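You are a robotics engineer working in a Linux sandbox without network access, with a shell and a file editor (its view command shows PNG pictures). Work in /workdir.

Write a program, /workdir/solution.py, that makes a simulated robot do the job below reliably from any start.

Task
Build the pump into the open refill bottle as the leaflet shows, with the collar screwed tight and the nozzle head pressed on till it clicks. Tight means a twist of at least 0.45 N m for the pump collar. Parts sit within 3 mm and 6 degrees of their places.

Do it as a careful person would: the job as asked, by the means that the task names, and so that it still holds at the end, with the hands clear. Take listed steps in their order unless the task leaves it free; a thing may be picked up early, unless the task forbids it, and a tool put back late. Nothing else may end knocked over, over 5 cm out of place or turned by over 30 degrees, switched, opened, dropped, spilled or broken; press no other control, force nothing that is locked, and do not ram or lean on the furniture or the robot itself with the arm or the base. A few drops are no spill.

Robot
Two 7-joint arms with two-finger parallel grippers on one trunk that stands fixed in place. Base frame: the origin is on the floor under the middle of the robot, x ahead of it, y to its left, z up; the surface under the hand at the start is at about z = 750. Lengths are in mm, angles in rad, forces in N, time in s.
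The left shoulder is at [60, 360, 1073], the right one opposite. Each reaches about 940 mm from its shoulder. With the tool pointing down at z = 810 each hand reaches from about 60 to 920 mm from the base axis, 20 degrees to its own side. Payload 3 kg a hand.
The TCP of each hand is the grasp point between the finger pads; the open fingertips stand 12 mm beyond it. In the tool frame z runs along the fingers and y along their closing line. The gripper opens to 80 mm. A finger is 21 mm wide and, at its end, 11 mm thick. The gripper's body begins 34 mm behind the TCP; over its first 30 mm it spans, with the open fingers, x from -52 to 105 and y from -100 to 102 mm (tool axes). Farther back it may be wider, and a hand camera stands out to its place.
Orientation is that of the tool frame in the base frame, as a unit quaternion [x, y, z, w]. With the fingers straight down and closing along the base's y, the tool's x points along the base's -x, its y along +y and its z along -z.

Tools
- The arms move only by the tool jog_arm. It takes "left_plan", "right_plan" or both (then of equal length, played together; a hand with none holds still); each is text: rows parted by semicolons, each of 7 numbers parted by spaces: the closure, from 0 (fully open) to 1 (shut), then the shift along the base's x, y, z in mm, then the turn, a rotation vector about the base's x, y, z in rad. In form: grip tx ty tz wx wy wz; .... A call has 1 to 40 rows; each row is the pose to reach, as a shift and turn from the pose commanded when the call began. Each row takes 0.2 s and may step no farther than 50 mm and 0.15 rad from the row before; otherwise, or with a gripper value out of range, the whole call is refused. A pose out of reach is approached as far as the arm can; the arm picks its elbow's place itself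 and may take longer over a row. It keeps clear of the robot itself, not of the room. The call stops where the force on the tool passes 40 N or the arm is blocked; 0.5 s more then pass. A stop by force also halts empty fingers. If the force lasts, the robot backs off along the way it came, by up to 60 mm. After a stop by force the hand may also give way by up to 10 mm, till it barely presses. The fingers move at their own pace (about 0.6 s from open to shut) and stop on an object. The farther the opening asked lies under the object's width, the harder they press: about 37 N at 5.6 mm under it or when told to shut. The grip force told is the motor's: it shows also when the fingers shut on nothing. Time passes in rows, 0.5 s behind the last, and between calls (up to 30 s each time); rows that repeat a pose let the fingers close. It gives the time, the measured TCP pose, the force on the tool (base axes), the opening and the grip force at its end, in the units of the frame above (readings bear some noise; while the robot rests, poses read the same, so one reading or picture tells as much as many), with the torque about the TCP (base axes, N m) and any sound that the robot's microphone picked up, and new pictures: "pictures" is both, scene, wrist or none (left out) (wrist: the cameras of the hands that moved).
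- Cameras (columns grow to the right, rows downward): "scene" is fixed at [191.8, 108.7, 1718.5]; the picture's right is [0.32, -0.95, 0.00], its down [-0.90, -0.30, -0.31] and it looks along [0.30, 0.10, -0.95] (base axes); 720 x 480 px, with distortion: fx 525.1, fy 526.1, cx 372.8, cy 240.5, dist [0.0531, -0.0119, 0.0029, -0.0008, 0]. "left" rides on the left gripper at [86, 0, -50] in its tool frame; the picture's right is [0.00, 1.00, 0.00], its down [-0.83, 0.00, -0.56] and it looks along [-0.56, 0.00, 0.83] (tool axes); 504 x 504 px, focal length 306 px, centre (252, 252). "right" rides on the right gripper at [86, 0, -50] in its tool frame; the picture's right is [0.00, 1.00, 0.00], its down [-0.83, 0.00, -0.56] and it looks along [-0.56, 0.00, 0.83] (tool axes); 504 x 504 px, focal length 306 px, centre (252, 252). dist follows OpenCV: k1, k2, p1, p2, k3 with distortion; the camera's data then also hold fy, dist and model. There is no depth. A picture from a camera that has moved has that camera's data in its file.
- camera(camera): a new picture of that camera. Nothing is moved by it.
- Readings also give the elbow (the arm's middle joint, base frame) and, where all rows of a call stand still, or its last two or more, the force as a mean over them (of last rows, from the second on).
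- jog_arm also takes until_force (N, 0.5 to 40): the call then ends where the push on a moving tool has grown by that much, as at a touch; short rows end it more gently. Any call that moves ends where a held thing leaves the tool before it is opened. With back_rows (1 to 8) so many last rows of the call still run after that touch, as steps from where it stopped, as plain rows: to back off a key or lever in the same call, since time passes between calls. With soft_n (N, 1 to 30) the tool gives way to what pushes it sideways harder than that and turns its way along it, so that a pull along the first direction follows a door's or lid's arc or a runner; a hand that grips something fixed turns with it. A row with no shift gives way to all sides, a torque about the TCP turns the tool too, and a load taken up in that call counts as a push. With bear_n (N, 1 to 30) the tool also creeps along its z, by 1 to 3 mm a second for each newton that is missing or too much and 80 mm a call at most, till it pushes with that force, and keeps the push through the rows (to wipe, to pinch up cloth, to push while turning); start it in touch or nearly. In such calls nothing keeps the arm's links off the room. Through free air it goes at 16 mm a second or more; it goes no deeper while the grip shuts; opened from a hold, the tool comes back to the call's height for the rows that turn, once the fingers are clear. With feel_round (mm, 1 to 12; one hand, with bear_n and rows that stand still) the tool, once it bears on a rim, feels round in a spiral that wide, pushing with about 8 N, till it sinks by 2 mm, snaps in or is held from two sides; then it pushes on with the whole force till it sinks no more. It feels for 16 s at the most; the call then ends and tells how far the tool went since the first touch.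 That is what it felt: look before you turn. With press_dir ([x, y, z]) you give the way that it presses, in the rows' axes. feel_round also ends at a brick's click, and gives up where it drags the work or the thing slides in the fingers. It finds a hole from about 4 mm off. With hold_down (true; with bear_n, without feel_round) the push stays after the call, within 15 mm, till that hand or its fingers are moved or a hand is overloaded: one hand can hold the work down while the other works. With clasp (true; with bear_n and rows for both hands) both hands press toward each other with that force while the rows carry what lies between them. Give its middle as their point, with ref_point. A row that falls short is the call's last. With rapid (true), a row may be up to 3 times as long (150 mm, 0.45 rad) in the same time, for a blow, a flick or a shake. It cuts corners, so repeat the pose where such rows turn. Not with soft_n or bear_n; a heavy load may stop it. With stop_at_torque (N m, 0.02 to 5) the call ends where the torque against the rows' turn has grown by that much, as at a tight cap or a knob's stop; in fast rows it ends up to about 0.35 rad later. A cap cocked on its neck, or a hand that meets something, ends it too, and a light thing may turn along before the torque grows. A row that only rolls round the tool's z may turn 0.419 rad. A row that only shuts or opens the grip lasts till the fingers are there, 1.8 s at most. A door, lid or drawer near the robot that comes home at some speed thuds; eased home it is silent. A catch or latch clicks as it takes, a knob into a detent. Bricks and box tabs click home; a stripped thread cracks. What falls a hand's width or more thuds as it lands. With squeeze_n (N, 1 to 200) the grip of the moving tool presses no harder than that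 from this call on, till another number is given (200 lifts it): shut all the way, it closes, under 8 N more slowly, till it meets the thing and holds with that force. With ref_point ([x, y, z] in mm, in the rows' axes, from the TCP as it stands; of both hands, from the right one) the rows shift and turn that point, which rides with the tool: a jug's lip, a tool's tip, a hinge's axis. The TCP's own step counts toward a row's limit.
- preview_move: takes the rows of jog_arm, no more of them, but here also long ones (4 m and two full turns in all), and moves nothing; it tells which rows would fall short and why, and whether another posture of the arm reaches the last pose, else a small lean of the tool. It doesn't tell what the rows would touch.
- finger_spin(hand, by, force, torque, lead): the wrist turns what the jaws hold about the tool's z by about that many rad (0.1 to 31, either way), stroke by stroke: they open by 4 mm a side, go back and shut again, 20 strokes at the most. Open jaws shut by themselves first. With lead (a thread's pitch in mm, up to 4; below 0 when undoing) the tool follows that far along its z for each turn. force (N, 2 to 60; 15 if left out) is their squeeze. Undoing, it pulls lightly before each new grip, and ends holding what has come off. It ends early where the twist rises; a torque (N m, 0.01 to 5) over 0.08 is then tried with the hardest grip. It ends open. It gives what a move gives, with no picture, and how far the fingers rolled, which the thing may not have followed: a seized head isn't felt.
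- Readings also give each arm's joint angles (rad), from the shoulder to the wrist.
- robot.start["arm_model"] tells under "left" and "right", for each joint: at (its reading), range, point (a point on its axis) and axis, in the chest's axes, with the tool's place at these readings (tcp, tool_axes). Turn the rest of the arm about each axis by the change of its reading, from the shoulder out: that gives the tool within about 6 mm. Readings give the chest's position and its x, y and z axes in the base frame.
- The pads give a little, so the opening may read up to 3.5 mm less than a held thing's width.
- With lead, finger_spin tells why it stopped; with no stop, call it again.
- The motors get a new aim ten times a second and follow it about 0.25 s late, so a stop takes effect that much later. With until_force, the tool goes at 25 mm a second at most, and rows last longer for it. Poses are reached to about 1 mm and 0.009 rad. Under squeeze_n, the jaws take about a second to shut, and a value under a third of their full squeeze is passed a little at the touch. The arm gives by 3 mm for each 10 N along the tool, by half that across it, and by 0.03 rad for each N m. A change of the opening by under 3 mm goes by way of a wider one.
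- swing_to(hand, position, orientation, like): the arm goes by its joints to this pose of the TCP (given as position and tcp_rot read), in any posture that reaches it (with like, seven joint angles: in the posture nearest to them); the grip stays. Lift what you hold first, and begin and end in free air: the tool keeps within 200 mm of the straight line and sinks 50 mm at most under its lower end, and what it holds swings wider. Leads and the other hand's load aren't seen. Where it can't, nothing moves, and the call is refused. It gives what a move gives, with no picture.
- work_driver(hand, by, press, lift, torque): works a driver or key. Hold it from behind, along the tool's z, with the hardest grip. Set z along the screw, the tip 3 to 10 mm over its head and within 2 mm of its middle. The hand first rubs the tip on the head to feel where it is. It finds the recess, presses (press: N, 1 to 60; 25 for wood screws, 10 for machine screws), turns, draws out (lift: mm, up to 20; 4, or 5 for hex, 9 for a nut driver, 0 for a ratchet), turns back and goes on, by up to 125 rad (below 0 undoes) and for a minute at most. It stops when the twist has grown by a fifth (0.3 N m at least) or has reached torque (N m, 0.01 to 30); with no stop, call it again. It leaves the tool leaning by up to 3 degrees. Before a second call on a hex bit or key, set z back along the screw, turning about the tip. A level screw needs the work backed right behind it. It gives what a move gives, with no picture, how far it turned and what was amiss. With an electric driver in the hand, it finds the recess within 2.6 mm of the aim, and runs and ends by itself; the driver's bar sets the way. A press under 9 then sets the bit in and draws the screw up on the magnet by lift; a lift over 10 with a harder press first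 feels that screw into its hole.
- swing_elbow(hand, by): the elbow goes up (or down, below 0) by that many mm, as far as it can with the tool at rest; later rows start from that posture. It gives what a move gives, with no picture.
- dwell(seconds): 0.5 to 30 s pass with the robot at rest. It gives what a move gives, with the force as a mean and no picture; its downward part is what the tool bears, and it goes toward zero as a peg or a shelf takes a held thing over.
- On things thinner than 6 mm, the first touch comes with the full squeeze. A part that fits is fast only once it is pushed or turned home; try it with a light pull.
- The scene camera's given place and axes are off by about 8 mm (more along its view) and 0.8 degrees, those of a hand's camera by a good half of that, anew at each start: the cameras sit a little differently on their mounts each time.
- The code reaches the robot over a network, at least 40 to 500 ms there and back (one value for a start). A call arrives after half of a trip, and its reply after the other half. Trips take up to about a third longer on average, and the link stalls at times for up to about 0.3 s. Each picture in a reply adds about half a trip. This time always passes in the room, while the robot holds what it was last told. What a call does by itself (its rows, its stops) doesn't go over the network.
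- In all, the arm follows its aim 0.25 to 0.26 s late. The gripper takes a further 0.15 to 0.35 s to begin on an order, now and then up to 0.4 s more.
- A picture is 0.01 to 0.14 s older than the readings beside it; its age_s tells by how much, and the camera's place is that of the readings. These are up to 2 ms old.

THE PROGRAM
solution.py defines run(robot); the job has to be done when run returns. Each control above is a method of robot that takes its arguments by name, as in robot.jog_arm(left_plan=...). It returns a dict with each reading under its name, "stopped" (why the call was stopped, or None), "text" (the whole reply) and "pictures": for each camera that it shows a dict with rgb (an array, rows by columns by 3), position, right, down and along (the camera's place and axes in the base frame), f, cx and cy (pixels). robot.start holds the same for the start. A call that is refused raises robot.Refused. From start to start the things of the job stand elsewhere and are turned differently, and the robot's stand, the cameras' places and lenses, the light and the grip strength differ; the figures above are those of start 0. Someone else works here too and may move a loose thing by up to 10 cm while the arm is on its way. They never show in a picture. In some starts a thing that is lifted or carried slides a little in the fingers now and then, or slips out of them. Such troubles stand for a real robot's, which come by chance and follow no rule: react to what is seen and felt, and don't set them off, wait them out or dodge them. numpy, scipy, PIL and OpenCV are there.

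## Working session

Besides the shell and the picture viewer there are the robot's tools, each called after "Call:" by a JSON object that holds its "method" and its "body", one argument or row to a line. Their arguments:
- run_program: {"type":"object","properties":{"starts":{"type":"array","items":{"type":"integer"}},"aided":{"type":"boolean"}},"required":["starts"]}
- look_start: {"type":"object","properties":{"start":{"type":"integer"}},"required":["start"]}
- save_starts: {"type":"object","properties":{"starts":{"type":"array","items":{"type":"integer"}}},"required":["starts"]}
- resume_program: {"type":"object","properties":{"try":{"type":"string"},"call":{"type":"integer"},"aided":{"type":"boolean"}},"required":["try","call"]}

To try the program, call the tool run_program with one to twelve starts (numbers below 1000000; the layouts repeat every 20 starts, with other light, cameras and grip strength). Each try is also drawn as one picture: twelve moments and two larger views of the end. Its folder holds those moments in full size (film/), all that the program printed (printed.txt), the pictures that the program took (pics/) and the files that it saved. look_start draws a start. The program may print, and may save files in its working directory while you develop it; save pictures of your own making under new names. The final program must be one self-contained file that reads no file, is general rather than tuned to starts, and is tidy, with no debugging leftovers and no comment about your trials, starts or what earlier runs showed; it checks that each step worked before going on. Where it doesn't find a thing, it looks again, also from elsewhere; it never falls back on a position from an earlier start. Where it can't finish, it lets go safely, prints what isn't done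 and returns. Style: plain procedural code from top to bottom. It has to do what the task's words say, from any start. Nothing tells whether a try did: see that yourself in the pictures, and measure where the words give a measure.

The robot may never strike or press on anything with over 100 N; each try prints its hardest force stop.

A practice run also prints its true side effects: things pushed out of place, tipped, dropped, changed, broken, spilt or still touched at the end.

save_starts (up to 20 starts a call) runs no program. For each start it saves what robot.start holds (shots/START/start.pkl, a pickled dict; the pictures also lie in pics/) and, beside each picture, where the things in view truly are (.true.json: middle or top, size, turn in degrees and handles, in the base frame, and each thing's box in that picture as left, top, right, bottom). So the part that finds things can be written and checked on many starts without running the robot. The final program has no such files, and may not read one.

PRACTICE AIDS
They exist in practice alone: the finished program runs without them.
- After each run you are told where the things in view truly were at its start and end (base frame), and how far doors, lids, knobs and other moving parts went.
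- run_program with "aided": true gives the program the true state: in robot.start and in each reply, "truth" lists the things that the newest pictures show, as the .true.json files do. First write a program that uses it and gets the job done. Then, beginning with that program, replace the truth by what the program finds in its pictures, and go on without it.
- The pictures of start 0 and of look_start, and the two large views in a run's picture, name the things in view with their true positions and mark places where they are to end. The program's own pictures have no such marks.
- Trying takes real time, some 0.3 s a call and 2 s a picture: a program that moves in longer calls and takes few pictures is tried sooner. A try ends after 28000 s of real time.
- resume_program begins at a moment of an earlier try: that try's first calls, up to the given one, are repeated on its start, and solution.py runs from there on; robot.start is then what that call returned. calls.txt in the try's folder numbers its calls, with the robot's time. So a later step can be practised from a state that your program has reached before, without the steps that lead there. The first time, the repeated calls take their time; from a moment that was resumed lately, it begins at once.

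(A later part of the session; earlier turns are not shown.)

Call:
{"method": "run_program", "body": {
  "starts": [20,23,24,25,27,28,29,32,33,34,36,38],
  "aided": true
}}

```text
start 20: the program ran to its end; ended at 403 s after 222 calls; force stops 0; side effects: none; picture: runs/014_start20/film.png
truly, at the start (base frame, mm): pump barrel middle [490.0, 254.0, 782.0], turned -90.0 degrees; pump spring middle [502.0, 324.0, 776.0], turned -167.0 degrees; pump piston middle [425.0, 205.0, 782.0], turned -93.0 degrees; pump collar middle [448.0, -39.0, 774.0], turned -171.0 degrees; nozzle head middle [374.0, 156.0, 767.0], turned 67.0 degrees; refill bottle middle [493.0, 129.0, 826.0], turned -90.0 degrees; pump board middle [483.0, 129.0, 766.0], turned -90.0 degrees; pump leaflet middle [809.0, 145.0, 883.0], turned -101.0 degrees
truly, at the end (base frame, mm): pump piston middle [494.0, 129.0, 926.0], turned -62.0 degrees; pump collar middle [493.0, 128.0, 900.0], turned 36.0 degrees; nozzle head middle [494.0, 115.0, 952.0], turned -89.0 degrees; bottle brush middle [478.0, -395.0, 812.0], turned -90.0 degrees; washed cap middle [411.0, -395.0, 767.0], turned -90.0 degrees; washed cap middle [411.0, -455.0, 767.0], turned -90.0 degrees; washed cap middle [411.0, -335.0, 767.0], turned -90.0 degrees; short peg middle [518.0, -440.0, 780.0], turned -90.0 degrees; short peg middle [518.0, -350.0, 780.0], turned -90.0 degrees; peg board middle [503.0, -395.0, 764.0], turned -90.0 degrees; long peg middle [593.0, -395.0, 795.0], turned -90.0 degrees; long peg middle [593.0, -455.0, 795.0], turned -90.0 degrees; long peg middle [593.0, -335.0, 795.0], turned -90.0 degrees; refill bottle middle [493.0, 128.0, 826.0], turned -92.0 degrees;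 lens box middle [408.0, 635.0, 759.0], turned -86.0 degrees

collar right hover w 27.6 32.2 off [ 0.8 -0.5 -0.1] tilt 0 z 959.0 yaw -134.0
  # 168 collar watch stopped in row 35 (right hand): the force on the tool changed by as much as was asked; the commanded pose now lies on the row's line, as far along as 
  in 896.3 [0.4, -0.8, 0.9]
collar right released w 42.6 0.0 off [-0.6  1.7 -7.9] tilt 0 z 888.0 yaw -133.0
  spin [493.5, 128.5, 922.0] ['fingers rolled: 7.994', 'strokes: 4']
  # 182 collar regrip stopped: the twist at the wrist rose to the torque asked for
  spin [493.7, 128.6, 921.2] ['fingers rolled: 1.85', 'strokes: 4']
  done [493.0, 128.0, 900.0] 0 36.0 [882.0, 917.0] bottle [493.0, 128.0, 826.0] -92.0
head left lifted w 28.6 33.6 off [-0.4  0.9  1.7] tilt 1 z 805.0 yaw 67.0
head left hover w 28.5 33.1 off [ 1.5 -0.6  0.4] tilt 1 z 960.0 yaw -89.0
  # 214 head watch heard: snap
  in 940.1 [-0.1, 1.1, 20.1]
  done [494.0, 115.0, 952.0] 1 -89.0 [940.0, 964.0] bottle [493.0, 128.0, 826.0] -92.0



































































































































































































































































































































































































































































































































































































































































































































































































































































































































































































































































































































































































































































































































































































































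
























































































































 real 539.781626701355 cpu 29.039031784

start 23: the program ran to its end; ended at 486 s after 219 calls; force stops 0; side effects: none; picture: runs/014_start23/film.png
truly, at the start (base frame, mm): pump barrel middle [640.0, 254.0, 782.0], turned -90.0 degrees; pump spring middle [583.0, -93.0, 770.0], turned 15.0 degrees; pump piston middle [514.0, -119.0, 776.0], turned -167.0 degrees; pump collar middle [453.0, 10.0, 768.0], turned 37.0 degrees; nozzle head middle [788.0, -13.0, 761.0], turned -12.0 degrees; bottle brush middle [628.0, -395.0, 812.0], turned -90.0 degrees; short peg middle [668.0, -350.0, 780.0], turned -90.0 degrees; long peg middle [743.0, -335.0, 795.0], turned -90.0 degrees; washed cap middle [561.0, -335.0, 767.0], turned -90.0 degrees; refill bottle middle [643.0, 129.0, 826.0], turned -90.0 degrees; long peg middle [743.0, -395.0, 795.0], turned -90.0 degrees; washed cap middle [561.0, -395.0, 767.0], turned -90.0 degrees; peg board middle [653.0, -395.0, 764.0], turned -90.0 degrees; short peg middle [668.0, -440.0, 780.0], turned -90.0 degrees; long peg middle [743.0, -455.0, 795.0], turned -90.0 degrees; washed cap middle [561.0, -455.0, 767.0], turned -90.0 degrees
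truly, at the end (base frame, mm): pump piston middle [643.0, 129.0, 926.0], turned 179.0 degrees; pump collar middle [643.0, 129.0, 900.0], turned -116.0 degrees; nozzle head middle [642.0, 115.0, 952.0], turned -92.0 degrees; bottle brush middle [628.0, -395.0, 812.0], turned -90.0 degrees; washed cap middle [561.0, -395.0, 767.0], turned -90.0 degrees; washed cap middle [561.0, -455.0, 767.0], turned -90.0 degrees; washed cap middle [561.0, -335.0, 767.0], turned -90.0 degrees; short peg middle [668.0, -440.0, 780.0], turned -90.0 degrees; short peg middle [668.0, -350.0, 780.0], turned -90.0 degrees
ort by 22.0 mm and 0.122 rad; another posture of the arm reaches the last pose)
  # 172 preview: right hand would fall short: row 1, 2, 3, 4, 5, 6, 7, 8, 9, 10, 11, 12, 13, 14, 15, 16, 17, 18, 19, 20, 21, 22, 23, 24, 25 (row 1: the arm would meet the other arm; short by 22.0 mm and 0.122 rad; another posture of the arm reaches the last pose)
  spin [642.4, 129.2, 920.7] ['fingers rolled: 7.994', 'strokes: 4']
  # 184 collar regrip stopped: the twist at the wrist rose to the torque asked for
  spin [642.5, 128.9, 919.5] ['fingers rolled: 1.222', 'strokes: 3']
  done [643.0, 129.0, 900.0] 0 -116.0 [882.0, 917.0] bottle [643.0, 129.0, 826.0] -92.0
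head left lifted w 28.6 27.1 off [-0.8 -0.8  0.6] tilt 1 z 800.0 yaw -12.0
  no watch
head left hover w 28.6 27.5 off [-0.6  0.   0.5] tilt 1 z 960.0 yaw -91.0
  # 213 head held heard: snap
  in 939.3 [0.7, -0.1, 16.2]
  done [642.0, 115.0, 952.0] 0 -92.0 [940.0, 963.0] bottle [643.0, 129.0, 826.0] -92.0




























































































































































































































































































































































































































































































































































































































































































































































































































































































































































































































































































































































































































































































































































































































































































































































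 real 591.9681169986725 cpu 50.949063861

start 24: the program ran to its end; ended at 269 s after 147 calls; force stops 0; side effects: rp bottle is still touched; picture: runs/014_start24/film.png
truly, at the start (base frame, mm): pump barrel middle [640.0, 204.0, 782.0], turned -90.0 degrees; pump spring middle [580.0, 259.0, 776.0], turned 145.0 degrees; pump piston middle [586.0, 115.0, 782.0], turned -35.0 degrees; pump collar middle [741.0, 67.0, 774.0], turned 143.0 degrees; nozzle head middle [511.0, 158.0, 767.0], turned 127.0 degrees; refill bottle middle [643.0, 79.0, 826.0], turned -90.0 degrees; pump board middle [633.0, 79.0, 766.0], turned -90.0 degrees; lens box middle [558.0, 585.0, 759.0], turned -86.0 degrees; washed cap middle [561.0, -385.0, 767.0], turned -90.0 degrees; wipes box middle [663.0, 580.0, 758.0], turned -95.0 degrees; bottle brush middle [628.0, -445.0, 812.0], turned -90.0 degrees; short peg middle [668.0, -400.0, 780.0], turned -90.0 degrees; washed cap middle [561.0, -445.0, 767.0], turned -90.0 degrees; long peg middle [743.0, -385.0, 795.0], turned -90.0 degrees
truly, at the end (base frame, mm): pump barrel middle [642.0, 78.0, 839.0], turned 13.0 degrees; pump piston middle [642.0, 78.0, 926.0], turned -77.0 degrees; pump collar middle [741.0, 67.0, 774.0], turned 143.0 degrees; nozzle head middle [511.0, 158.0, 767.0], turned 127.0 degrees; refill bottle middle [643.0, 79.0, 826.0], turned -91.0 degrees; pump board middle [633.0, 79.0, 766.0], turned -90.0 degrees; pump leaflet middle [905.0, 173.0, 883.0], turned -88.0 degrees; bottle board middle [790.0, -136.0, 508.0], turned -90.0 degrees; lens box middle [558.0, 585.0, 759.0], turned -86.0 degrees
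truly, parts that move: brown mailer right inner wall turns from 90 (shut) to 0 (open) degrees: -0 at the start, -0 to -0 on the way, -0 at the end
.0, 79.0, 839.0] 0 14.0 [764.0, 914.0] bottle [643.0, 79.0, 826.0] -90.0
spring left lifted w 14.5 17.7 off [-0.3  0.3  0.4] tilt 0 z 806.0 yaw 145.0
spring left hover w 14.5 17.0 off [ 0.2  0.6 -0.6] tilt 0 z 922.0 yaw 165.0
  in 890.9 [-0.2, 0.0, 0.1]
  done [642.0, 79.0, 880.0] 0 165.0 [860.0, 900.0] bottle [643.0, 79.0, 826.0] -90.0
piston left lifted w 9.1 23.0 off [0.1 0.3 0.4] tilt 0 z 807.0 yaw -35.0
piston left hover w 9.1 23.1 off [-0.4 -0.3  0.2] tilt 0 z 922.0 yaw -75.0
  # 132 piston watch stopped in row 13 (left hand): the force on the tool changed by as much as was asked; the commanded pose now lies on the row's line, as far along as t
  in 900.6 [0.0, 0.1, 0.2]
  done [643.0, 79.0, 926.0] 0 -75.0 [900.0, 952.0] bottle [643.0, 79.0, 826.0] -90.0
  # 147 collar hover stopped in row 5 (right hand): the force on the tool changed by as much as was asked; the commanded pose now lies on the row's line, as far along as t
TROUBLE descent













































































































































































































































































































































































































































































































































































































































































































































































































































































































































































































































































































































































































































































































































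














































































































































































































 real 312.9427762031555 cpu 26.087256662

start 25: the program ran to its end; ended at 427 s after 218 calls; force stops 0; side effects: none; picture: runs/014_start25/film.png
truly, at the start (base frame, mm): pump barrel middle [590.0, 204.0, 782.0], turned -90.0 degrees; pump spring middle [677.0, -150.0, 770.0], turned 68.0 degrees; pump piston middle [596.0, 161.0, 782.0], turned -175.0 degrees; pump collar middle [735.0, -155.0, 768.0], turned -173.0 degrees; nozzle head middle [581.0, -103.0, 767.0], turned -179.0 degrees; refill bottle middle [593.0, 79.0, 826.0], turned -90.0 degrees; bottle brush middle [578.0, -445.0, 812.0], turned -90.0 degrees; pump leaflet middle [852.0, 203.0, 883.0], turned -84.0 degrees; washed cap middle [511.0, -385.0, 767.0], turned -90.0 degrees; pump board middle [583.0, 79.0, 766.0], turned -90.0 degrees; short peg middle [618.0, -400.0, 780.0], turned -90.0 degrees; long peg middle [693.0, -385.0, 795.0], turned -90.0 degrees; washed cap middle [511.0, -445.0, 767.0], turned -90.0 degrees; long peg middle [693.0, -445.0, 795.0], turned -90.0 degrees; peg board middle [603.0, -445.0, 764.0], turned -90.0 degrees; short peg middle [618.0, -490.0, 780.0], turned -90.0 degrees
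truly, at the end (base frame, mm): pump piston middle [593.0, 78.0, 926.0], turned -134.0 degrees; pump collar middle [592.0, 78.0, 900.0], turned -7.0 degrees; nozzle head middle [593.0, 64.0, 951.0], turned -88.0 degrees; bottle brush middle [578.0, -445.0, 812.0], turned -90.0 degrees; washed cap middle [511.0, -385.0, 767.0], turned -90.0 degrees; washed cap middle [511.0, -445.0, 767.0], turned -90.0 degrees; washed cap middle [511.0, -505.0, 767.0], turned -90.0 degrees; short peg middle [618.0, -400.0, 780.0], turned -90.0 degrees; short peg middle [618.0, -490.0, 780.0], turned -90.0 degrees; lens box middle [508.0, 585.0, 759.0], turned -86.0 degrees; peg board middle [603.0, -445.0, 764.0], turned -90.0 degrees; long peg middle [693.0, -385.0, 795.0], turned -90.0 degrees
3.0
collar right hover w 28.2 26.5 off [ 0.1 -0.2  0.2] tilt 0 z 960.0 yaw 180.0
  # 173 collar watch stopped in row 36 (right hand): the force on the tool changed by as much as was asked; the commanded pose now lies on the row's line, as far along as 
  in 895.3 [0.6, -0.3, -0.1]
collar right released w 42.4 0.1 off [-0.   0.3 -6.8] tilt 0 z 888.0 yaw -180.0
  spin [592.5, 77.9, 921.2] ['fingers rolled: 7.994', 'strokes: 4']
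  # 183 collar regrip stopped: the twist at the wrist rose to the torque asked for
  spin [593.1, 78.5, 919.9] ['fingers rolled: 1.99', 'strokes: 4']
  done [592.0, 78.0, 900.0] 0 -7.0 [882.0, 917.0] bottle [592.0, 78.0, 826.0] -89.0
head right lifted w 28.7 37.4 off [0.6 0.7 0.1] tilt 0 z 807.0 yaw -179.0
head right hover w 28.1 37.3 off [ 0.3  0.3 -0.4] tilt 0 z 959.0 yaw -88.0
  # 209 head watch heard: snap
  in 940.5 [-0.1, -2.0, 12.8]
  done [593.0, 64.0, 951.0] 2 -88.0 [939.0, 964.0] bottle [592.0, 78.0, 826.0] -89.0




























































































































































































































































































































































































































































































































































































































































































































































































































































































































































































































































































































































































































































































































































































































































































































































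 real 531.3918316364288 cpu 34.315507534

start 27: the program ran to its end; ended at 384 s after 194 calls; force stops 0; side effects: rp head is still touched; picture: runs/014_start27/film.png
truly, at the start (base frame, mm): pump barrel middle [490.0, 204.0, 782.0], turned -90.0 degrees; pump spring middle [393.0, 101.0, 776.0], turned -176.0 degrees; pump piston middle [510.0, 251.0, 782.0], turned -60.0 degrees; pump collar middle [419.0, 344.0, 768.0], turned -116.0 degrees; nozzle head middle [456.0, -92.0, 767.0], turned 85.0 degrees; refill bottle middle [493.0, 79.0, 826.0], turned -90.0 degrees; wipes box middle [513.0, 580.0, 758.0], turned -95.0 degrees; lens box middle [408.0, 585.0, 759.0], turned -86.0 degrees; pump board middle [483.0, 79.0, 766.0], turned -90.0 degrees; brown mailer right inner wall middle [446.0, 704.0, 751.0], turned to -0.0 degrees (shut 90.0, open 0.0)
truly, at the end (base frame, mm): pump piston middle [493.0, 79.0, 926.0], turned -48.0 degrees; pump collar middle [493.0, 80.0, 900.0], turned 49.0 degrees; nozzle head middle [456.0, -91.0, 816.0], turned 85.0 degrees; refill bottle middle [493.0, 80.0, 826.0], turned -92.0 degrees; pump board middle [483.0, 79.0, 766.0], turned -90.0 degrees; washed cap middle [411.0, -385.0, 767.0], turned -90.0 degrees; short peg middle [518.0, -400.0, 780.0], turned -90.0 degrees; long peg middle [593.0, -385.0, 795.0], turned -90.0 degrees; bottle brush middle [478.0, -445.0, 812.0], turned -90.0 degrees; washed cap middle [411.0, -445.0, 767.0], turned -90.0 degrees; peg board middle [503.0, -445.0, 764.0], turned -90.0 degrees; long peg middle [593.0, -445.0, 795.0], turned -90.0 degrees; short peg middle [518.0, -490.0, 780.0], turned -90.0 degrees; washed cap middle [411.0, -505.0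, 767.0], turned -90.0 degrees; long peg middle [593.0, -505.0, 795.0], turned -90.0 degrees
truly, parts that move: brown mailer right inner wall turns from 90 (shut) to 0 (open) degrees: -0 at the start, -0 to -0 on the way, -0 at the end; brown mailer right wall top turns from 90 (shut) to 0 (open) degrees: -0 at the start, -0 to -0 on the way, -0 at the end
nd would fall short: row 14, 15, 16, 17, 18, 19, 20, 21, 22, 23, 24, 25, 26, 27, 28 (row 14: the arm would meet the other arm; short by 10.0 mm and 0.07 rad; another posture of the arm reaches the last pose)
collar left hover w 28.3 25.7 off [-0.3 -0.3 -0.6] tilt 0 z 959.0 yaw -120.0
  # 162 collar watch stopped in row 35 (left hand): the force on the tool changed by as much as was asked; the commanded pose now lies on the row's line, as far along as t
  in 895.2 [-0.7, -0.3, 0.6]
collar left released w 43.5 0.0 off [ 0.5 -0.3 -7. ] tilt 0 z 888.0 yaw -120.0
  spin [493.2, 79.4, 920.6] ['fingers rolled: 7.994', 'strokes: 4']
  # 176 collar regrip stopped: the twist at the wrist rose to the torque asked for
  spin [492.4, 77.6, 919.9] ['fingers rolled: 1.798', 'strokes: 4']
  done [493.0, 80.0, 900.0] 0 49.0 [882.0, 917.0] bottle [493.0, 80.0, 826.0] -92.0
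head right lifted w 28.8 25.8 off [-0.3  0.3  0.8] tilt 1 z 804.0 yaw 85.0
TROUBLE no seat




























































































































































































































































































































































































































































































































































































































































































































































































































































































































































































































































































































































































































































































































































































































































































































































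 real 486.7335569858551 cpu 35.019047023

start 28: the program ran to its end; ended at 482 s after 241 calls; force stops 0; side effects: none; picture: runs/014_start28/film.png
truly, at the start (base frame, mm): pump barrel middle [590.0, 154.0, 782.0], turned -90.0 degrees; pump spring middle [604.0, -150.0, 776.0], turned -36.0 degrees; pump piston middle [467.0, -38.0, 782.0], turned 8.0 degrees; pump collar middle [626.0, -228.0, 768.0], turned 51.0 degrees; nozzle head middle [725.0, -77.0, 761.0], turned -113.0 degrees; refill bottle middle [593.0, 29.0, 826.0], turned -90.0 degrees; bottle brush middle [578.0, -495.0, 812.0], turned -90.0 degrees; long peg middle [693.0, -435.0, 795.0], turned -90.0 degrees; short peg middle [618.0, -450.0, 780.0], turned -90.0 degrees; washed cap middle [511.0, -435.0, 767.0], turned -90.0 degrees; pump board middle [583.0, 29.0, 766.0], turned -90.0 degrees; long peg middle [693.0, -495.0, 795.0], turned -90.0 degrees; washed cap middle [511.0, -495.0, 767.0], turned -90.0 degrees; peg board middle [603.0, -495.0, 764.0], turned -90.0 degrees; short peg middle [618.0, -540.0, 780.0], turned -90.0 degrees; long peg middle [693.0, -555.0, 795.0], turned -90.0 degrees
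truly, at the end (base frame, mm): pump piston middle [593.0, 29.0, 926.0], turned -171.0 degrees; pump collar middle [593.0, 29.0, 900.0], turned -79.0 degrees; nozzle head middle [593.0, 15.0, 952.0], turned -91.0 degrees; bottle brush middle [578.0, -495.0, 812.0], turned -90.0 degrees; washed cap middle [511.0, -435.0, 767.0], turned -90.0 degrees; washed cap middle [511.0, -495.0, 767.0], turned -90.0 degrees; washed cap middle [511.0, -555.0, 767.0], turned -90.0 degrees; lens box middle [508.0, 535.0, 759.0], turned -86.0 degrees; short peg middle [618.0, -450.0, 780.0], turned -90.0 degrees; short peg middle [618.0, -540.0, 780.0], turned -90.0 degrees; peg board middle [603.0, -495.0, 764.0], turned -90.0 degrees; wipes box middle [613.0, 530.0, 758.0], turned -95.0 degrees
 yaw 45.0
  # 182 collar watch stopped in row 35 (right hand): the force on the tool changed by as much as was asked; the commanded pose now lies on the row's line, as far along as 
  in 897.2 [-0.5, -0.4, -0.1]
collar right released w 42.8 0.1 off [ 1.1 -3.2 -0.6] tilt 5 z 895.0 yaw 45.0
  spin [593.1, 27.4, 927.6] ['fingers rolled: 7.994', 'strokes: 4']
  spin [591.7, 28.3, 924.3] ['fingers rolled: 7.994', 'strokes: 4']
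  # 197 collar regrip stopped: the twist at the wrist rose to the torque asked for
  spin [593.5, 28.9, 924.3] ['fingers rolled: 2.374', 'strokes: 4']
  done [593.0, 29.0, 900.0] 0 -79.0 [882.0, 917.0] bottle [593.0, 29.0, 826.0] -91.0
head right lifted w 28.9 40.7 off [-0.8 -0.8  0.8] tilt 0 z 800.0 yaw -113.0
head right hover w 28.9 41.1 off [ 0.  -0.2  0.7] tilt 0 z 960.0 yaw -91.0
  # 232 head watch heard: snap
  in 939.9 [0.0, -0.2, 13.0]
  done [593.0, 15.0, 952.0] 1 -91.0 [940.0, 963.0] bottle [593.0, 29.0, 826.0] -91.0




























































































































































































































































































































































































































































































































































































































































































































































































































































































































































































































































































































































































































































































































































































































































































































































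 real 647.9157989025116 cpu 30.089729813

start 29: the program ran to its end; ended at 483 s after 227 calls; force stops 0; side effects: none; picture: runs/014_start29/film.png
truly, at the start (base frame, mm): pump barrel middle [490.0, 104.0, 782.0], turned -90.0 degrees; pump spring middle [409.0, 203.0, 770.0], turned 89.0 degrees; pump piston middle [543.0, -259.0, 776.0], turned 109.0 degrees; pump collar middle [351.0, -215.0, 771.0], turned 17.0 degrees; nozzle head middle [458.0, -120.0, 767.0], turned 51.0 degrees; long peg middle [593.0, -485.0, 795.0], turned -90.0 degrees; short peg middle [518.0, -500.0, 780.0], turned -90.0 degrees; long peg middle [593.0, -545.0, 795.0], turned -90.0 degrees; refill bottle middle [493.0, -21.0, 826.0], turned -90.0 degrees; washed cap middle [411.0, -485.0, 767.0], turned -90.0 degrees; peg board middle [503.0, -545.0, 764.0], turned -90.0 degrees; long peg middle [593.0, -605.0, 795.0], turned -90.0 degrees; pump leaflet middle [782.0, 47.0, 883.0], turned -85.0 degrees; pump board middle [483.0, -21.0, 766.0], turned -90.0 degrees
truly, at the end (base frame, mm): pump piston middle [493.0, -22.0, 926.0], turned 10.0 degrees; pump collar middle [492.0, -22.0, 900.0], turned -116.0 degrees; nozzle head middle [492.0, -36.0, 952.0], turned -91.0 degrees; bottle brush middle [478.0, -545.0, 812.0], turned -90.0 degrees; washed cap middle [411.0, -485.0, 767.0], turned -90.0 degrees; lens box middle [408.0, 485.0, 759.0], turned -86.0 degrees; short peg middle [518.0, -500.0, 780.0], turned -90.0 degrees; washed cap middle [411.0, -545.0, 767.0], turned -90.0 degrees; wipes box middle [513.0, 480.0, 758.0], turned -95.0 degrees; long peg middle [593.0, -485.0, 795.0], turned -90.0 degrees; long peg middle [593.0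, -545.0, 795.0], turned -90.0 degrees; peg board middle [503.0, -545.0, 764.0], turned -90.0 degrees; short peg middle [518.0, -590.0, 780.0], turned -90.0 degrees; brown mailer right inner wall middle [446.0, 604.0, 751.0], turned to -0.0 degrees (shut 90.0, open 0.0); long peg middle [593.0, -605.0, 795.0], turned -90.0 degrees; brown mailer right wall top middle [446.0, 635.0, 751.0], turned to -0.0 degrees (shut 90.0, open 0.0)
truly, parts that move: brown mailer right inner wall turns from 90 (shut) to 0 (open) degrees: -0 at the start, -0 to -0 on the way, -0 at the end; brown mailer right wall top turns from 90 (shut) to 0 (open) degrees: -0 at the start, -0 to -0 on the way, -0 at the end
hes the last pose)
  # 213 preview: left hand would fall short: row 11, 12, 13, 14, 15, 16, 17, 18, 19, 20, 21, 22, 23, 24, 25 (row 11: the arm would meet the other arm; short by 7.0 mm and 0.052 rad; another posture of the arm reaches the last pose)
  # 214 preview: left hand would fall short: row 12, 13, 14, 15, 16, 17, 18, 19, 20, 21, 22, 23, 24, 25, 26, 27, 28 (row 12: the arm would meet the other arm; short by 6.0 mm and 0.035 rad; another posture of the arm reaches the last pose)
  # 215 preview: left hand would fall short: row 11, 12, 13, 14, 15, 16, 17, 18, 19, 20, 21, 22, 23, 24, 25, 26 (row 11: the arm would meet the other arm; short by 27.0 mm and 0.14 rad; another posture of the arm reaches the last pose)
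  no watch
head right hover w 28.8 31.2 off [-0.5 -0.2  0.9] tilt 0 z 961.0 yaw -91.0
  # 220 head held heard: snap
  in 939.3 [-1.0, -0.5, 17.7]
  done [492.0, -36.0, 952.0] 1 -91.0 [940.0, 963.0] bottle [492.0, -22.0, 826.0] -90.0




























































































































































































































































































































































































































































































































































































































































































































































































































































































































































































































































































































































































































































































































































































































































































































































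 real 669.8919448852539 cpu 43.62835083

start 32: the program ran to its end; ended at 488 s after 212 calls; force stops 0; side effects: none; picture: runs/014_start32/film.png
truly, at the start (base frame, mm): pump barrel middle [490.0, 204.0, 782.0], turned -90.0 degrees; pump spring middle [547.0, 121.0, 776.0], turned -122.0 degrees; pump piston middle [448.0, -174.0, 776.0], turned 52.0 degrees; pump collar middle [606.0, 27.0, 774.0], turned 153.0 degrees; nozzle head middle [499.0, -111.0, 767.0], turned 179.0 degrees; pump leaflet middle [793.0, 182.0, 883.0], turned -103.0 degrees; refill bottle middle [493.0, 79.0, 826.0], turned -90.0 degrees; long peg middle [593.0, -385.0, 795.0], turned -90.0 degrees; bottle brush middle [478.0, -445.0, 812.0], turned -90.0 degrees; short peg middle [518.0, -400.0, 780.0], turned -90.0 degrees; pump board middle [483.0, 79.0, 766.0], turned -90.0 degrees; long peg middle [593.0, -445.0, 795.0], turned -90.0 degrees; washed cap middle [411.0, -385.0, 767.0], turned -90.0 degrees; long peg middle [593.0, -505.0, 795.0], turned -90.0 degrees; peg board middle [503.0, -445.0, 764.0], turned -90.0 degrees; short peg middle [518.0, -490.0, 780.0], turned -90.0 degrees
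truly, at the end (base frame, mm): pump piston middle [493.0, 80.0, 926.0], turned -18.0 degrees; pump collar middle [493.0, 80.0, 900.0], turned 53.0 degrees; nozzle head middle [492.0, 66.0, 951.0], turned -92.0 degrees; bottle brush middle [478.0, -445.0, 812.0], turned -90.0 degrees; washed cap middle [411.0, -385.0, 767.0], turned -90.0 degrees; washed cap middle [411.0, -445.0, 767.0], turned -90.0 degrees; short peg middle [518.0, -400.0, 780.0], turned -90.0 degrees; washed cap middle [411.0, -505.0, 767.0], turned -90.0 degrees; short peg middle [518.0, -490.0, 780.0], turned -90.0 degrees; long peg middle [593.0, -385.0, 795.0], turned -90.0 degrees; peg board middle [503.0, -445.0, 764.0], turned -90.0 degrees; long peg middle [593.0, -445.0, 795.0], turned -90.0 degrees; long peg middle [593.0, -505.0, 795.0], turned -90.0 degrees; lens box middle [408.0, 585.0, 759.0], turned -86.0 degrees; wipes box middle [513.0, 580.0, 758.0], turned -95.0 degrees
0 yaw 179.0
  # 162 collar watch stopped in row 35 (right hand): the force on the tool changed by as much as was asked; the commanded pose now lies on the row's line, as far along as 
  in 897.0 [0.3, -0.3, 0.2]
collar right released w 42.5 0.0 off [ 0.9  1.4 -1.7] tilt 7 z 891.0 yaw -180.0
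  spin [493.6, 79.5, 928.8] ['fingers rolled: 7.994', 'strokes: 4']
  spin [494.0, 79.7, 924.5] ['fingers rolled: 7.994', 'strokes: 4']
  # 176 collar regrip stopped: the twist at the wrist rose to the torque asked for
  spin [492.1, 79.2, 924.3] ['fingers rolled: 1.815', 'strokes: 5']
  done [493.0, 80.0, 900.0] 0 53.0 [882.0, 917.0] bottle [493.0, 80.0, 826.0] -89.0
head right lifted w 28.5 35.0 off [-0.5  0.5  0.9] tilt 0 z 807.0 yaw 178.0
head right hover w 28.5 34.9 off [-0.5 -0.7  1.1] tilt 0 z 960.0 yaw -92.0
  # 204 head watch heard: snap
  in 939.3 [1.0, -0.7, 13.6]
  done [492.0, 66.0, 951.0] 1 -92.0 [940.0, 963.0] bottle [493.0, 80.0, 826.0] -89.0




























































































































































































































































































































































































































































































































































































































































































































































































































































































































































































































































































































































































































































































































































































































































































































































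 real 860.2914383411407 cpu 28.154757419

start 33: the program ran to its end; ended at 402 s after 213 calls; force stops 0; side effects: none; picture: runs/014_start33/film.png
truly, at the start (base frame, mm): pump barrel middle [540.0, 154.0, 782.0], turned -90.0 degrees; pump spring middle [498.0, -80.0, 776.0], turned 126.0 degrees; pump piston middle [607.0, 6.0, 782.0], turned 34.0 degrees; pump collar middle [626.0, -77.0, 774.0], turned -171.0 degrees; nozzle head middle [431.0, -132.0, 767.0], turned -122.0 degrees; refill bottle middle [543.0, 29.0, 826.0], turned -90.0 degrees; bottle brush middle [528.0, -495.0, 812.0], turned -90.0 degrees; pump board middle [533.0, 29.0, 766.0], turned -90.0 degrees; long peg middle [643.0, -435.0, 795.0], turned -90.0 degrees; short peg middle [568.0, -450.0, 780.0], turned -90.0 degrees; washed cap middle [461.0, -435.0, 767.0], turned -90.0 degrees; long peg middle [643.0, -495.0, 795.0], turned -90.0 degrees; washed cap middle [461.0, -495.0, 767.0], turned -90.0 degrees; peg board middle [553.0, -495.0, 764.0], turned -90.0 degrees
truly, at the end (base frame, mm): pump piston middle [543.0, 28.0, 926.0], turned 116.0 degrees; pump collar middle [543.0, 28.0, 900.0], turned 171.0 degrees; nozzle head middle [543.0, 14.0, 951.0], turned -92.0 degrees; bottle brush middle [528.0, -495.0, 812.0], turned -90.0 degrees; washed cap middle [461.0, -435.0, 767.0], turned -90.0 degrees; washed cap middle [461.0, -495.0, 767.0], turned -90.0 degrees; short peg middle [568.0, -450.0, 780.0], turned -90.0 degrees; washed cap middle [461.0, -555.0, 767.0], turned -90.0 degrees; lens box middle [458.0, 535.0, 759.0], turned -86.0 degrees; short peg middle [568.0, -540.0, 780.0], turned -90.0 degrees; peg board middle [553.0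, -495.0, 764.0], turned -90.0 degrees; long peg middle [643.0, -435.0, 795.0], turned -90.0 degrees; long peg middle [643.0, -495.0, 795.0], turned -90.0 degrees; wipes box middle [563.0, 530.0, 758.0], turned -95.0 degrees; long peg middle [643.0, -555.0, 795.0], turned -90.0 degrees
right hand): the force on the tool changed by as much as was asked; the commanded pose now lies on the row's line, as far along as 
  in 897.6 [1.0, -0.3, 0.2]
collar right released w 43.1 0.0 off [-0.4 -0.  -0.6] tilt 4 z 896.0 yaw 119.0
  # 176 collar regrip stopped: the grip shut on nothing
  spin [542.4, 31.3, 922.5] ['fingers rolled: 2.094', 'strokes: 2']
  spin [543.3, 28.2, 918.0] ['fingers rolled: 7.994', 'strokes: 4']
  # 178 collar regrip stopped: the twist at the wrist rose to the torque asked for
  spin [543.0, 28.3, 918.0] ['fingers rolled: 1.536', 'strokes: 3']
  done [543.0, 28.0, 900.0] 0 171.0 [882.0, 917.0] bottle [543.0, 28.0, 826.0] -93.0
head right lifted w 28.7 26.2 off [0.8 1.  0.3] tilt 0 z 806.0 yaw -122.0
head right hover w 28.7 26.2 off [0.3 0.  0.3] tilt 0 z 961.0 yaw -92.0
  # 205 head watch heard: snap
  in 939.3 [-1.6, -2.0, 12.8]
  done [543.0, 14.0, 951.0] 2 -92.0 [939.0, 964.0] bottle [543.0, 28.0, 826.0] -93.0


































































































































































































































































































































































































































































































































































































































































































































































































































































































































































































































































































































































































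

























































































































































































































































































































































 real 579.2263326644897 cpu 31.792213923

start 34: the program ran to its end; ended at 435 s after 223 calls; force stops 0; side effects: none; picture: runs/014_start34/film.png
truly, at the start (base frame, mm): pump barrel middle [490.0, 154.0, 782.0], turned -90.0 degrees; pump spring middle [549.0, -33.0, 776.0], turned -8.0 degrees; pump piston middle [461.0, -201.0, 776.0], turned 165.0 degrees; pump collar middle [597.0, 30.0, 774.0], turned -175.0 degrees; nozzle head middle [603.0, -102.0, 767.0], turned -42.0 degrees; refill bottle middle [493.0, 29.0, 826.0], turned -90.0 degrees; long peg middle [593.0, -435.0, 795.0], turned -90.0 degrees; bottle brush middle [478.0, -495.0, 812.0], turned -90.0 degrees; long peg middle [593.0, -495.0, 795.0], turned -90.0 degrees; short peg middle [518.0, -450.0, 780.0], turned -90.0 degrees; pump board middle [483.0, 29.0, 766.0], turned -90.0 degrees; pump leaflet middle [830.0, 63.0, 883.0], turned -89.0 degrees; long peg middle [593.0, -555.0, 795.0], turned -90.0 degrees; short peg middle [518.0, -540.0, 780.0], turned -90.0 degrees; peg board middle [503.0, -495.0, 764.0], turned -90.0 degrees
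truly, at the end (base frame, mm): pump piston middle [494.0, 29.0, 926.0], turned 152.0 degrees; pump collar middle [494.0, 29.0, 900.0], turned 111.0 degrees; nozzle head middle [493.0, 15.0, 951.0], turned -91.0 degrees; bottle brush middle [478.0, -495.0, 812.0], turned -90.0 degrees; washed cap middle [411.0, -435.0, 767.0], turned -90.0 degrees; washed cap middle [411.0, -495.0, 767.0], turned -90.0 degrees; short peg middle [518.0, -450.0, 780.0], turned -90.0 degrees; washed cap middle [411.0, -555.0, 767.0], turned -90.0 degrees; long peg middle [593.0, -435.0, 795.0], turned -90.0 degrees; lens box middle [408.0, 535.0, 759.0], turned -86.0 degrees; short peg middle [518.0, -540.0, 780.0], turned -90.0 degrees; peg board middle [503.0, -495.0, 764.0], turned -90.0 degrees; long peg middle [593.0, -495.0, 795.0], turned -90.0 degrees; wipes box middle [513.0, 530.0, 758.0], turned -95.0 degrees; long peg middle [593.0, -555.0, 795.0], turned -90.0 degrees
.0
collar left hover w 27.6 32.4 off [ 0.  -0.3 -0.3] tilt 0 z 960.0 yaw -60.0
  # 167 collar watch stopped in row 34 (left hand): the force on the tool changed by as much as was asked; the commanded pose now lies on the row's line, as far along as t
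  in 898.1 [0.4, -0.2, -0.1]
collar left released w 42.6 0.1 off [ 0.9 -1.4 -4.6] tilt 7 z 890.0 yaw -59.0
  spin [492.7, 28.0, 921.2] ['fingers rolled: 7.994', 'strokes: 4']
  # 181 collar regrip stopped: the twist at the wrist rose to the torque asked for
  spin [493.4, 28.6, 920.8] ['fingers rolled: 1.815', 'strokes: 5']
  done [494.0, 29.0, 900.0] 0 111.0 [882.0, 917.0] bottle [494.0, 29.0, 826.0] -90.0
head right lifted w 28.3 33.3 off [-0.1 -0.7  0.1] tilt 0 z 805.0 yaw -42.0
head right hover w 28.3 32.5 off [-0.3 -0.9  0.1] tilt 0 z 961.0 yaw -91.0
  # 215 head watch heard: snap
  in 940.5 [-1.1, -0.5, 19.0]
  done [493.0, 15.0, 951.0] 1 -91.0 [939.0, 963.0] bottle [494.0, 29.0, 826.0] -90.0




























































































































































































































































































































































































































































































































































































































































































































































































































































































































































































































































































































































































































































































































































































































































































































































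 real 605.2125141620636 cpu 31.843953821

start 36: the program ran to its end; ended at 402 s after 220 calls; force stops 0; side effects: none; picture: runs/014_start36/film.png
truly, at the start (base frame, mm): pump barrel middle [490.0, 54.0, 782.0], turned -90.0 degrees; pump spring middle [495.0, -259.0, 776.0], turned 159.0 degrees; pump piston middle [588.0, -31.0, 782.0], turned 104.0 degrees; pump collar middle [344.0, -29.0, 771.0], turned 25.0 degrees; nozzle head middle [565.0, -279.0, 767.0], turned -74.0 degrees; bottle brush middle [478.0, -595.0, 812.0], turned -90.0 degrees; pump leaflet middle [837.0, 47.0, 883.0], turned -89.0 degrees; washed cap middle [411.0, -535.0, 767.0], turned -90.0 degrees; short peg middle [518.0, -550.0, 780.0], turned -90.0 degrees; long peg middle [593.0, -535.0, 795.0], turned -90.0 degrees; washed cap middle [411.0, -595.0, 767.0], turned -90.0 degrees; long peg middle [593.0, -595.0, 795.0], turned -90.0 degrees; peg board middle [503.0, -595.0, 764.0], turned -90.0 degrees; short peg middle [518.0, -640.0, 780.0], turned -90.0 degrees; refill bottle middle [493.0, -71.0, 826.0], turned -90.0 degrees; washed cap middle [411.0, -655.0, 767.0], turned -90.0 degrees
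truly, at the end (base frame, mm): pump piston middle [493.0, -70.0, 926.0], turned 173.0 degrees; pump collar middle [493.0, -70.0, 900.0], turned 92.0 degrees; nozzle head middle [493.0, -85.0, 951.0], turned -91.0 degrees; bottle brush middle [478.0, -595.0, 812.0], turned -90.0 degrees; lens box middle [408.0, 435.0, 759.0], turned -86.0 degrees; washed cap middle [411.0, -535.0, 767.0], turned -90.0 degrees; wipes box middle [513.0, 430.0, 758.0], turned -95.0 degrees; short peg middle [518.0, -550.0, 780.0], turned -90.0 degrees; washed cap middle [411.0, -595.0, 767.0], turned -90.0 degrees; long peg middle [593.0, -535.0, 795.0], turned -90.0 degrees; brown mailer right inner wall middle [446.0, 554.0, 751.0], turned to -0.0 degrees (shut 90.0, open 0.0); brown mailer right wall top middle [446.0, 585.0, 751.0], turned to -0.0 degrees (shut 90.0, open 0.0); long peg middle [593.0, -595.0, 795.0], turned -90.0 degrees; peg board middle [503.0, -595.0, 764.0], turned -90.0 degrees; brown mailer right outer wall middle [446.0, 618.0, 751.0], turned to -0.0 degrees (shut 90.0, open 0.0); short peg middle [518.0, -640.0, 780.0], turned -90.0 degrees
truly, parts that move: brown mailer right inner wall turns from 90 (shut) to 0 (open) degrees: -0 at the start, -0 to -0 on the way, -0 at the end; brown mailer right wall top turns from 90 (shut) to 0 (open) degrees: -0 at the start, -0 to -0 on the way, -0 at the end; brown mailer right outer wall turns from 90 (shut) to 0 (open) degrees: -0 at the start, -0 to -0 on the way, -0 at the end; brown mailer right front ear turns from 90 (shut) to 0 (open) degrees: -0 at the start, -0 to -0 on the way, -0 at the end
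0
collar right hover w 27.7 25.9 off [ 0.4 -0.8  2. ] tilt 2 z 961.0 yaw 17.0
  # 172 collar watch stopped in row 34 (right hand): the force on the tool changed by as much as was asked; the commanded pose now lies on the row's line, as far along as 
  in 896.0 [0.1, 0.3, 1.1]
collar right released w 42.7 0.0 off [-2.6  5.8  0.8] tilt 3 z 894.0 yaw 17.0
  spin [492.1, -70.6, 923.2] ['fingers rolled: 7.994', 'strokes: 5']
  # 182 collar regrip stopped: the twist at the wrist rose to the torque asked for
  spin [493.5, -70.8, 921.4] ['fingers rolled: 3.7', 'strokes: 4']
  done [493.0, -71.0, 900.0] 0 92.0 [882.0, 917.0] bottle [493.0, -70.0, 826.0] -92.0
head right lifted w 28.9 25.9 off [ 1.1 -0.7  0.3] tilt 0 z 806.0 yaw -73.0
head right hover w 28.9 26.1 off [ 0.7 -0.3  0.6] tilt 0 z 961.0 yaw -90.0
  # 212 head watch heard: snap
  in 938.9 [-1.7, -1.7, 15.0]
  done [493.0, -85.0, 951.0] 2 -91.0 [939.0, 964.0] bottle [493.0, -70.0, 826.0] -92.0

































































































































































































































































































































































































































































































































































































































































































































































































































































































































































































































































































































































































































































































































































































































































































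


























































 real 602.0859172344208 cpu 34.854389707

start 38: the program ran to its end; ended at 423 s after 222 calls; force stops 0; side effects: none; picture: runs/014_start38/film.png
truly, at the start (base frame, mm): pump barrel middle [490.0, 154.0, 782.0], turned -90.0 degrees; pump spring middle [564.0, 31.0, 776.0], turned -143.0 degrees; pump piston middle [363.0, 114.0, 782.0], turned -51.0 degrees; pump collar middle [365.0, 175.0, 774.0], turned 40.0 degrees; nozzle head middle [328.0, -17.0, 761.0], turned 94.0 degrees; pump leaflet middle [811.0, -84.0, 883.0], turned -73.0 degrees; refill bottle middle [493.0, 29.0, 826.0], turned -90.0 degrees; lens box middle [408.0, 535.0, 759.0], turned -86.0 degrees; wipes box middle [513.0, 530.0, 758.0], turned -95.0 degrees; pump board middle [483.0, 29.0, 766.0], turned -90.0 degrees
truly, at the end (base frame, mm): pump piston middle [493.0, 29.0, 926.0], turned -40.0 degrees; pump collar middle [493.0, 29.0, 900.0], turned 39.0 degrees; nozzle head middle [493.0, 14.0, 952.0], turned -91.0 degrees; bottle brush middle [478.0, -495.0, 812.0], turned -90.0 degrees; washed cap middle [411.0, -435.0, 767.0], turned -90.0 degrees; washed cap middle [411.0, -495.0, 767.0], turned -90.0 degrees; short peg middle [518.0, -450.0, 780.0], turned -90.0 degrees; long peg middle [593.0, -435.0, 795.0], turned -90.0 degrees; washed cap middle [411.0, -555.0, 767.0], turned -90.0 degrees; lens box middle [408.0, 535.0, 759.0], turned -86.0 degrees; short peg middle [518.0, -540.0, 780.0], turned -90.0 degrees; long peg middle [593.0, -495.0, 795.0], turned -90.0 degrees; peg board middle [503.0, -495.0, 764.0], turned -90.0 degrees; wipes box middle [513.0, 530.0, 758.0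], turned -95.0 degrees; long peg middle [593.0, -555.0, 795.0], turned -90.0 degrees
 yaw 40.0
collar left hover w 28.5 28.7 off [ 0.1 -0.2 -0.1] tilt 1 z 960.0 yaw 60.0
  # 169 collar watch stopped in row 35 (left hand): the force on the tool changed by as much as was asked; the commanded pose now lies on the row's line, as far along as t
  in 895.6 [0.0, -0.2, -0.3]
collar left released w 43.2 0.1 off [ 0.4 -0.2 -1.7] tilt 6 z 892.0 yaw 60.0
  spin [493.0, 29.1, 926.3] ['fingers rolled: 7.994', 'strokes: 4']
  # 182 collar regrip stopped: the twist at the wrist rose to the torque asked for
  spin [493.9, 28.4, 923.1] ['fingers rolled: 4.189', 'strokes: 4']
  done [493.0, 29.0, 900.0] 0 39.0 [882.0, 917.0] bottle [493.0, 29.0, 826.0] -92.0
head right lifted w 28.8 29.1 off [0.1 0.8 0.4] tilt 0 z 800.0 yaw 94.0
head right hover w 28.8 29.3 off [ 0.5 -0.7 -0.1] tilt 0 z 961.0 yaw -92.0
  # 213 head watch heard: snap
  in 939.7 [-1.2, -1.2, 13.8]
  done [493.0, 14.0, 951.0] 1 -91.0 [939.0, 964.0] bottle [493.0, 29.0, 826.0] -92.0











































































































































































































































































































































































































































































































































































































































































































































































































































































































































































































































































































































































































































































































































































































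
















































































































































 real 779.0940284729004 cpu 30.909878196
```

```bash
cd /workdir; grep -H -E "MOVED|lost|TROUBLE|no watch|no survey" runs/014*/printed.txt | cut -c1-150; echo; python - <<'E'
import re,glob
for f in sorted(glob.glob('runs/014*/printed.txt')):
    for l in open(f):
        m=re.search(r'^(\w+) (\w+) (lifted|hover) w ([\d.]+) ([\d.]+) off \[(.*?)\] tilt (\d+)',l)
        if m:
            o=[abs(float(v)) for v in m[6].split()]
            if max(o)>1.6 or (3<=int(m[7])<87): print(f[9:16],l.strip())
E
grep -h "preview" runs/014*/printed.txt | sed 's/.*(row [0-9]*: //; s/; short.*//' | sort | uniq -c
```

```text
runs/014_start23/printed.txt:  no watch
runs/014_start24/printed.txt:TROUBLE descent
runs/014_start27/printed.txt:TROUBLE no seat
runs/014_start29/printed.txt:  no watch

start20 barrel left hover w 20.4 32.8 off [ 4.  -3.8  0.2] tilt 4 z 903.0 yaw 30.0
start20 head left lifted w 28.6 33.6 off [-0.4  0.9  1.7] tilt 1 z 805.0 yaw 67.0
start29 collar right lifted w 27.9 31.2 off [-0.3 -1.2  1.4] tilt 8 z 798.0 yaw 11.0
start29 collar right hover w 27.9 31.1 off [-0.9 -0.5  1.7] tilt 8 z 957.0 yaw -21.0
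start34 piston right hover w 8.9 22.8 off [-0.6  0.6 -1.9] tilt 0 z 920.0 yaw 152.0
start36 collar right lifted w 27.7 25.8 off [0.6 0.1 2. ] tilt 2 z 803.0 yaw 27.0
start36 collar right hover w 27.7 25.9 off [ 0.4 -0.8  2. ] tilt 2 z 961.0 yaw 17.0
     30 the arm would meet the other arm
```

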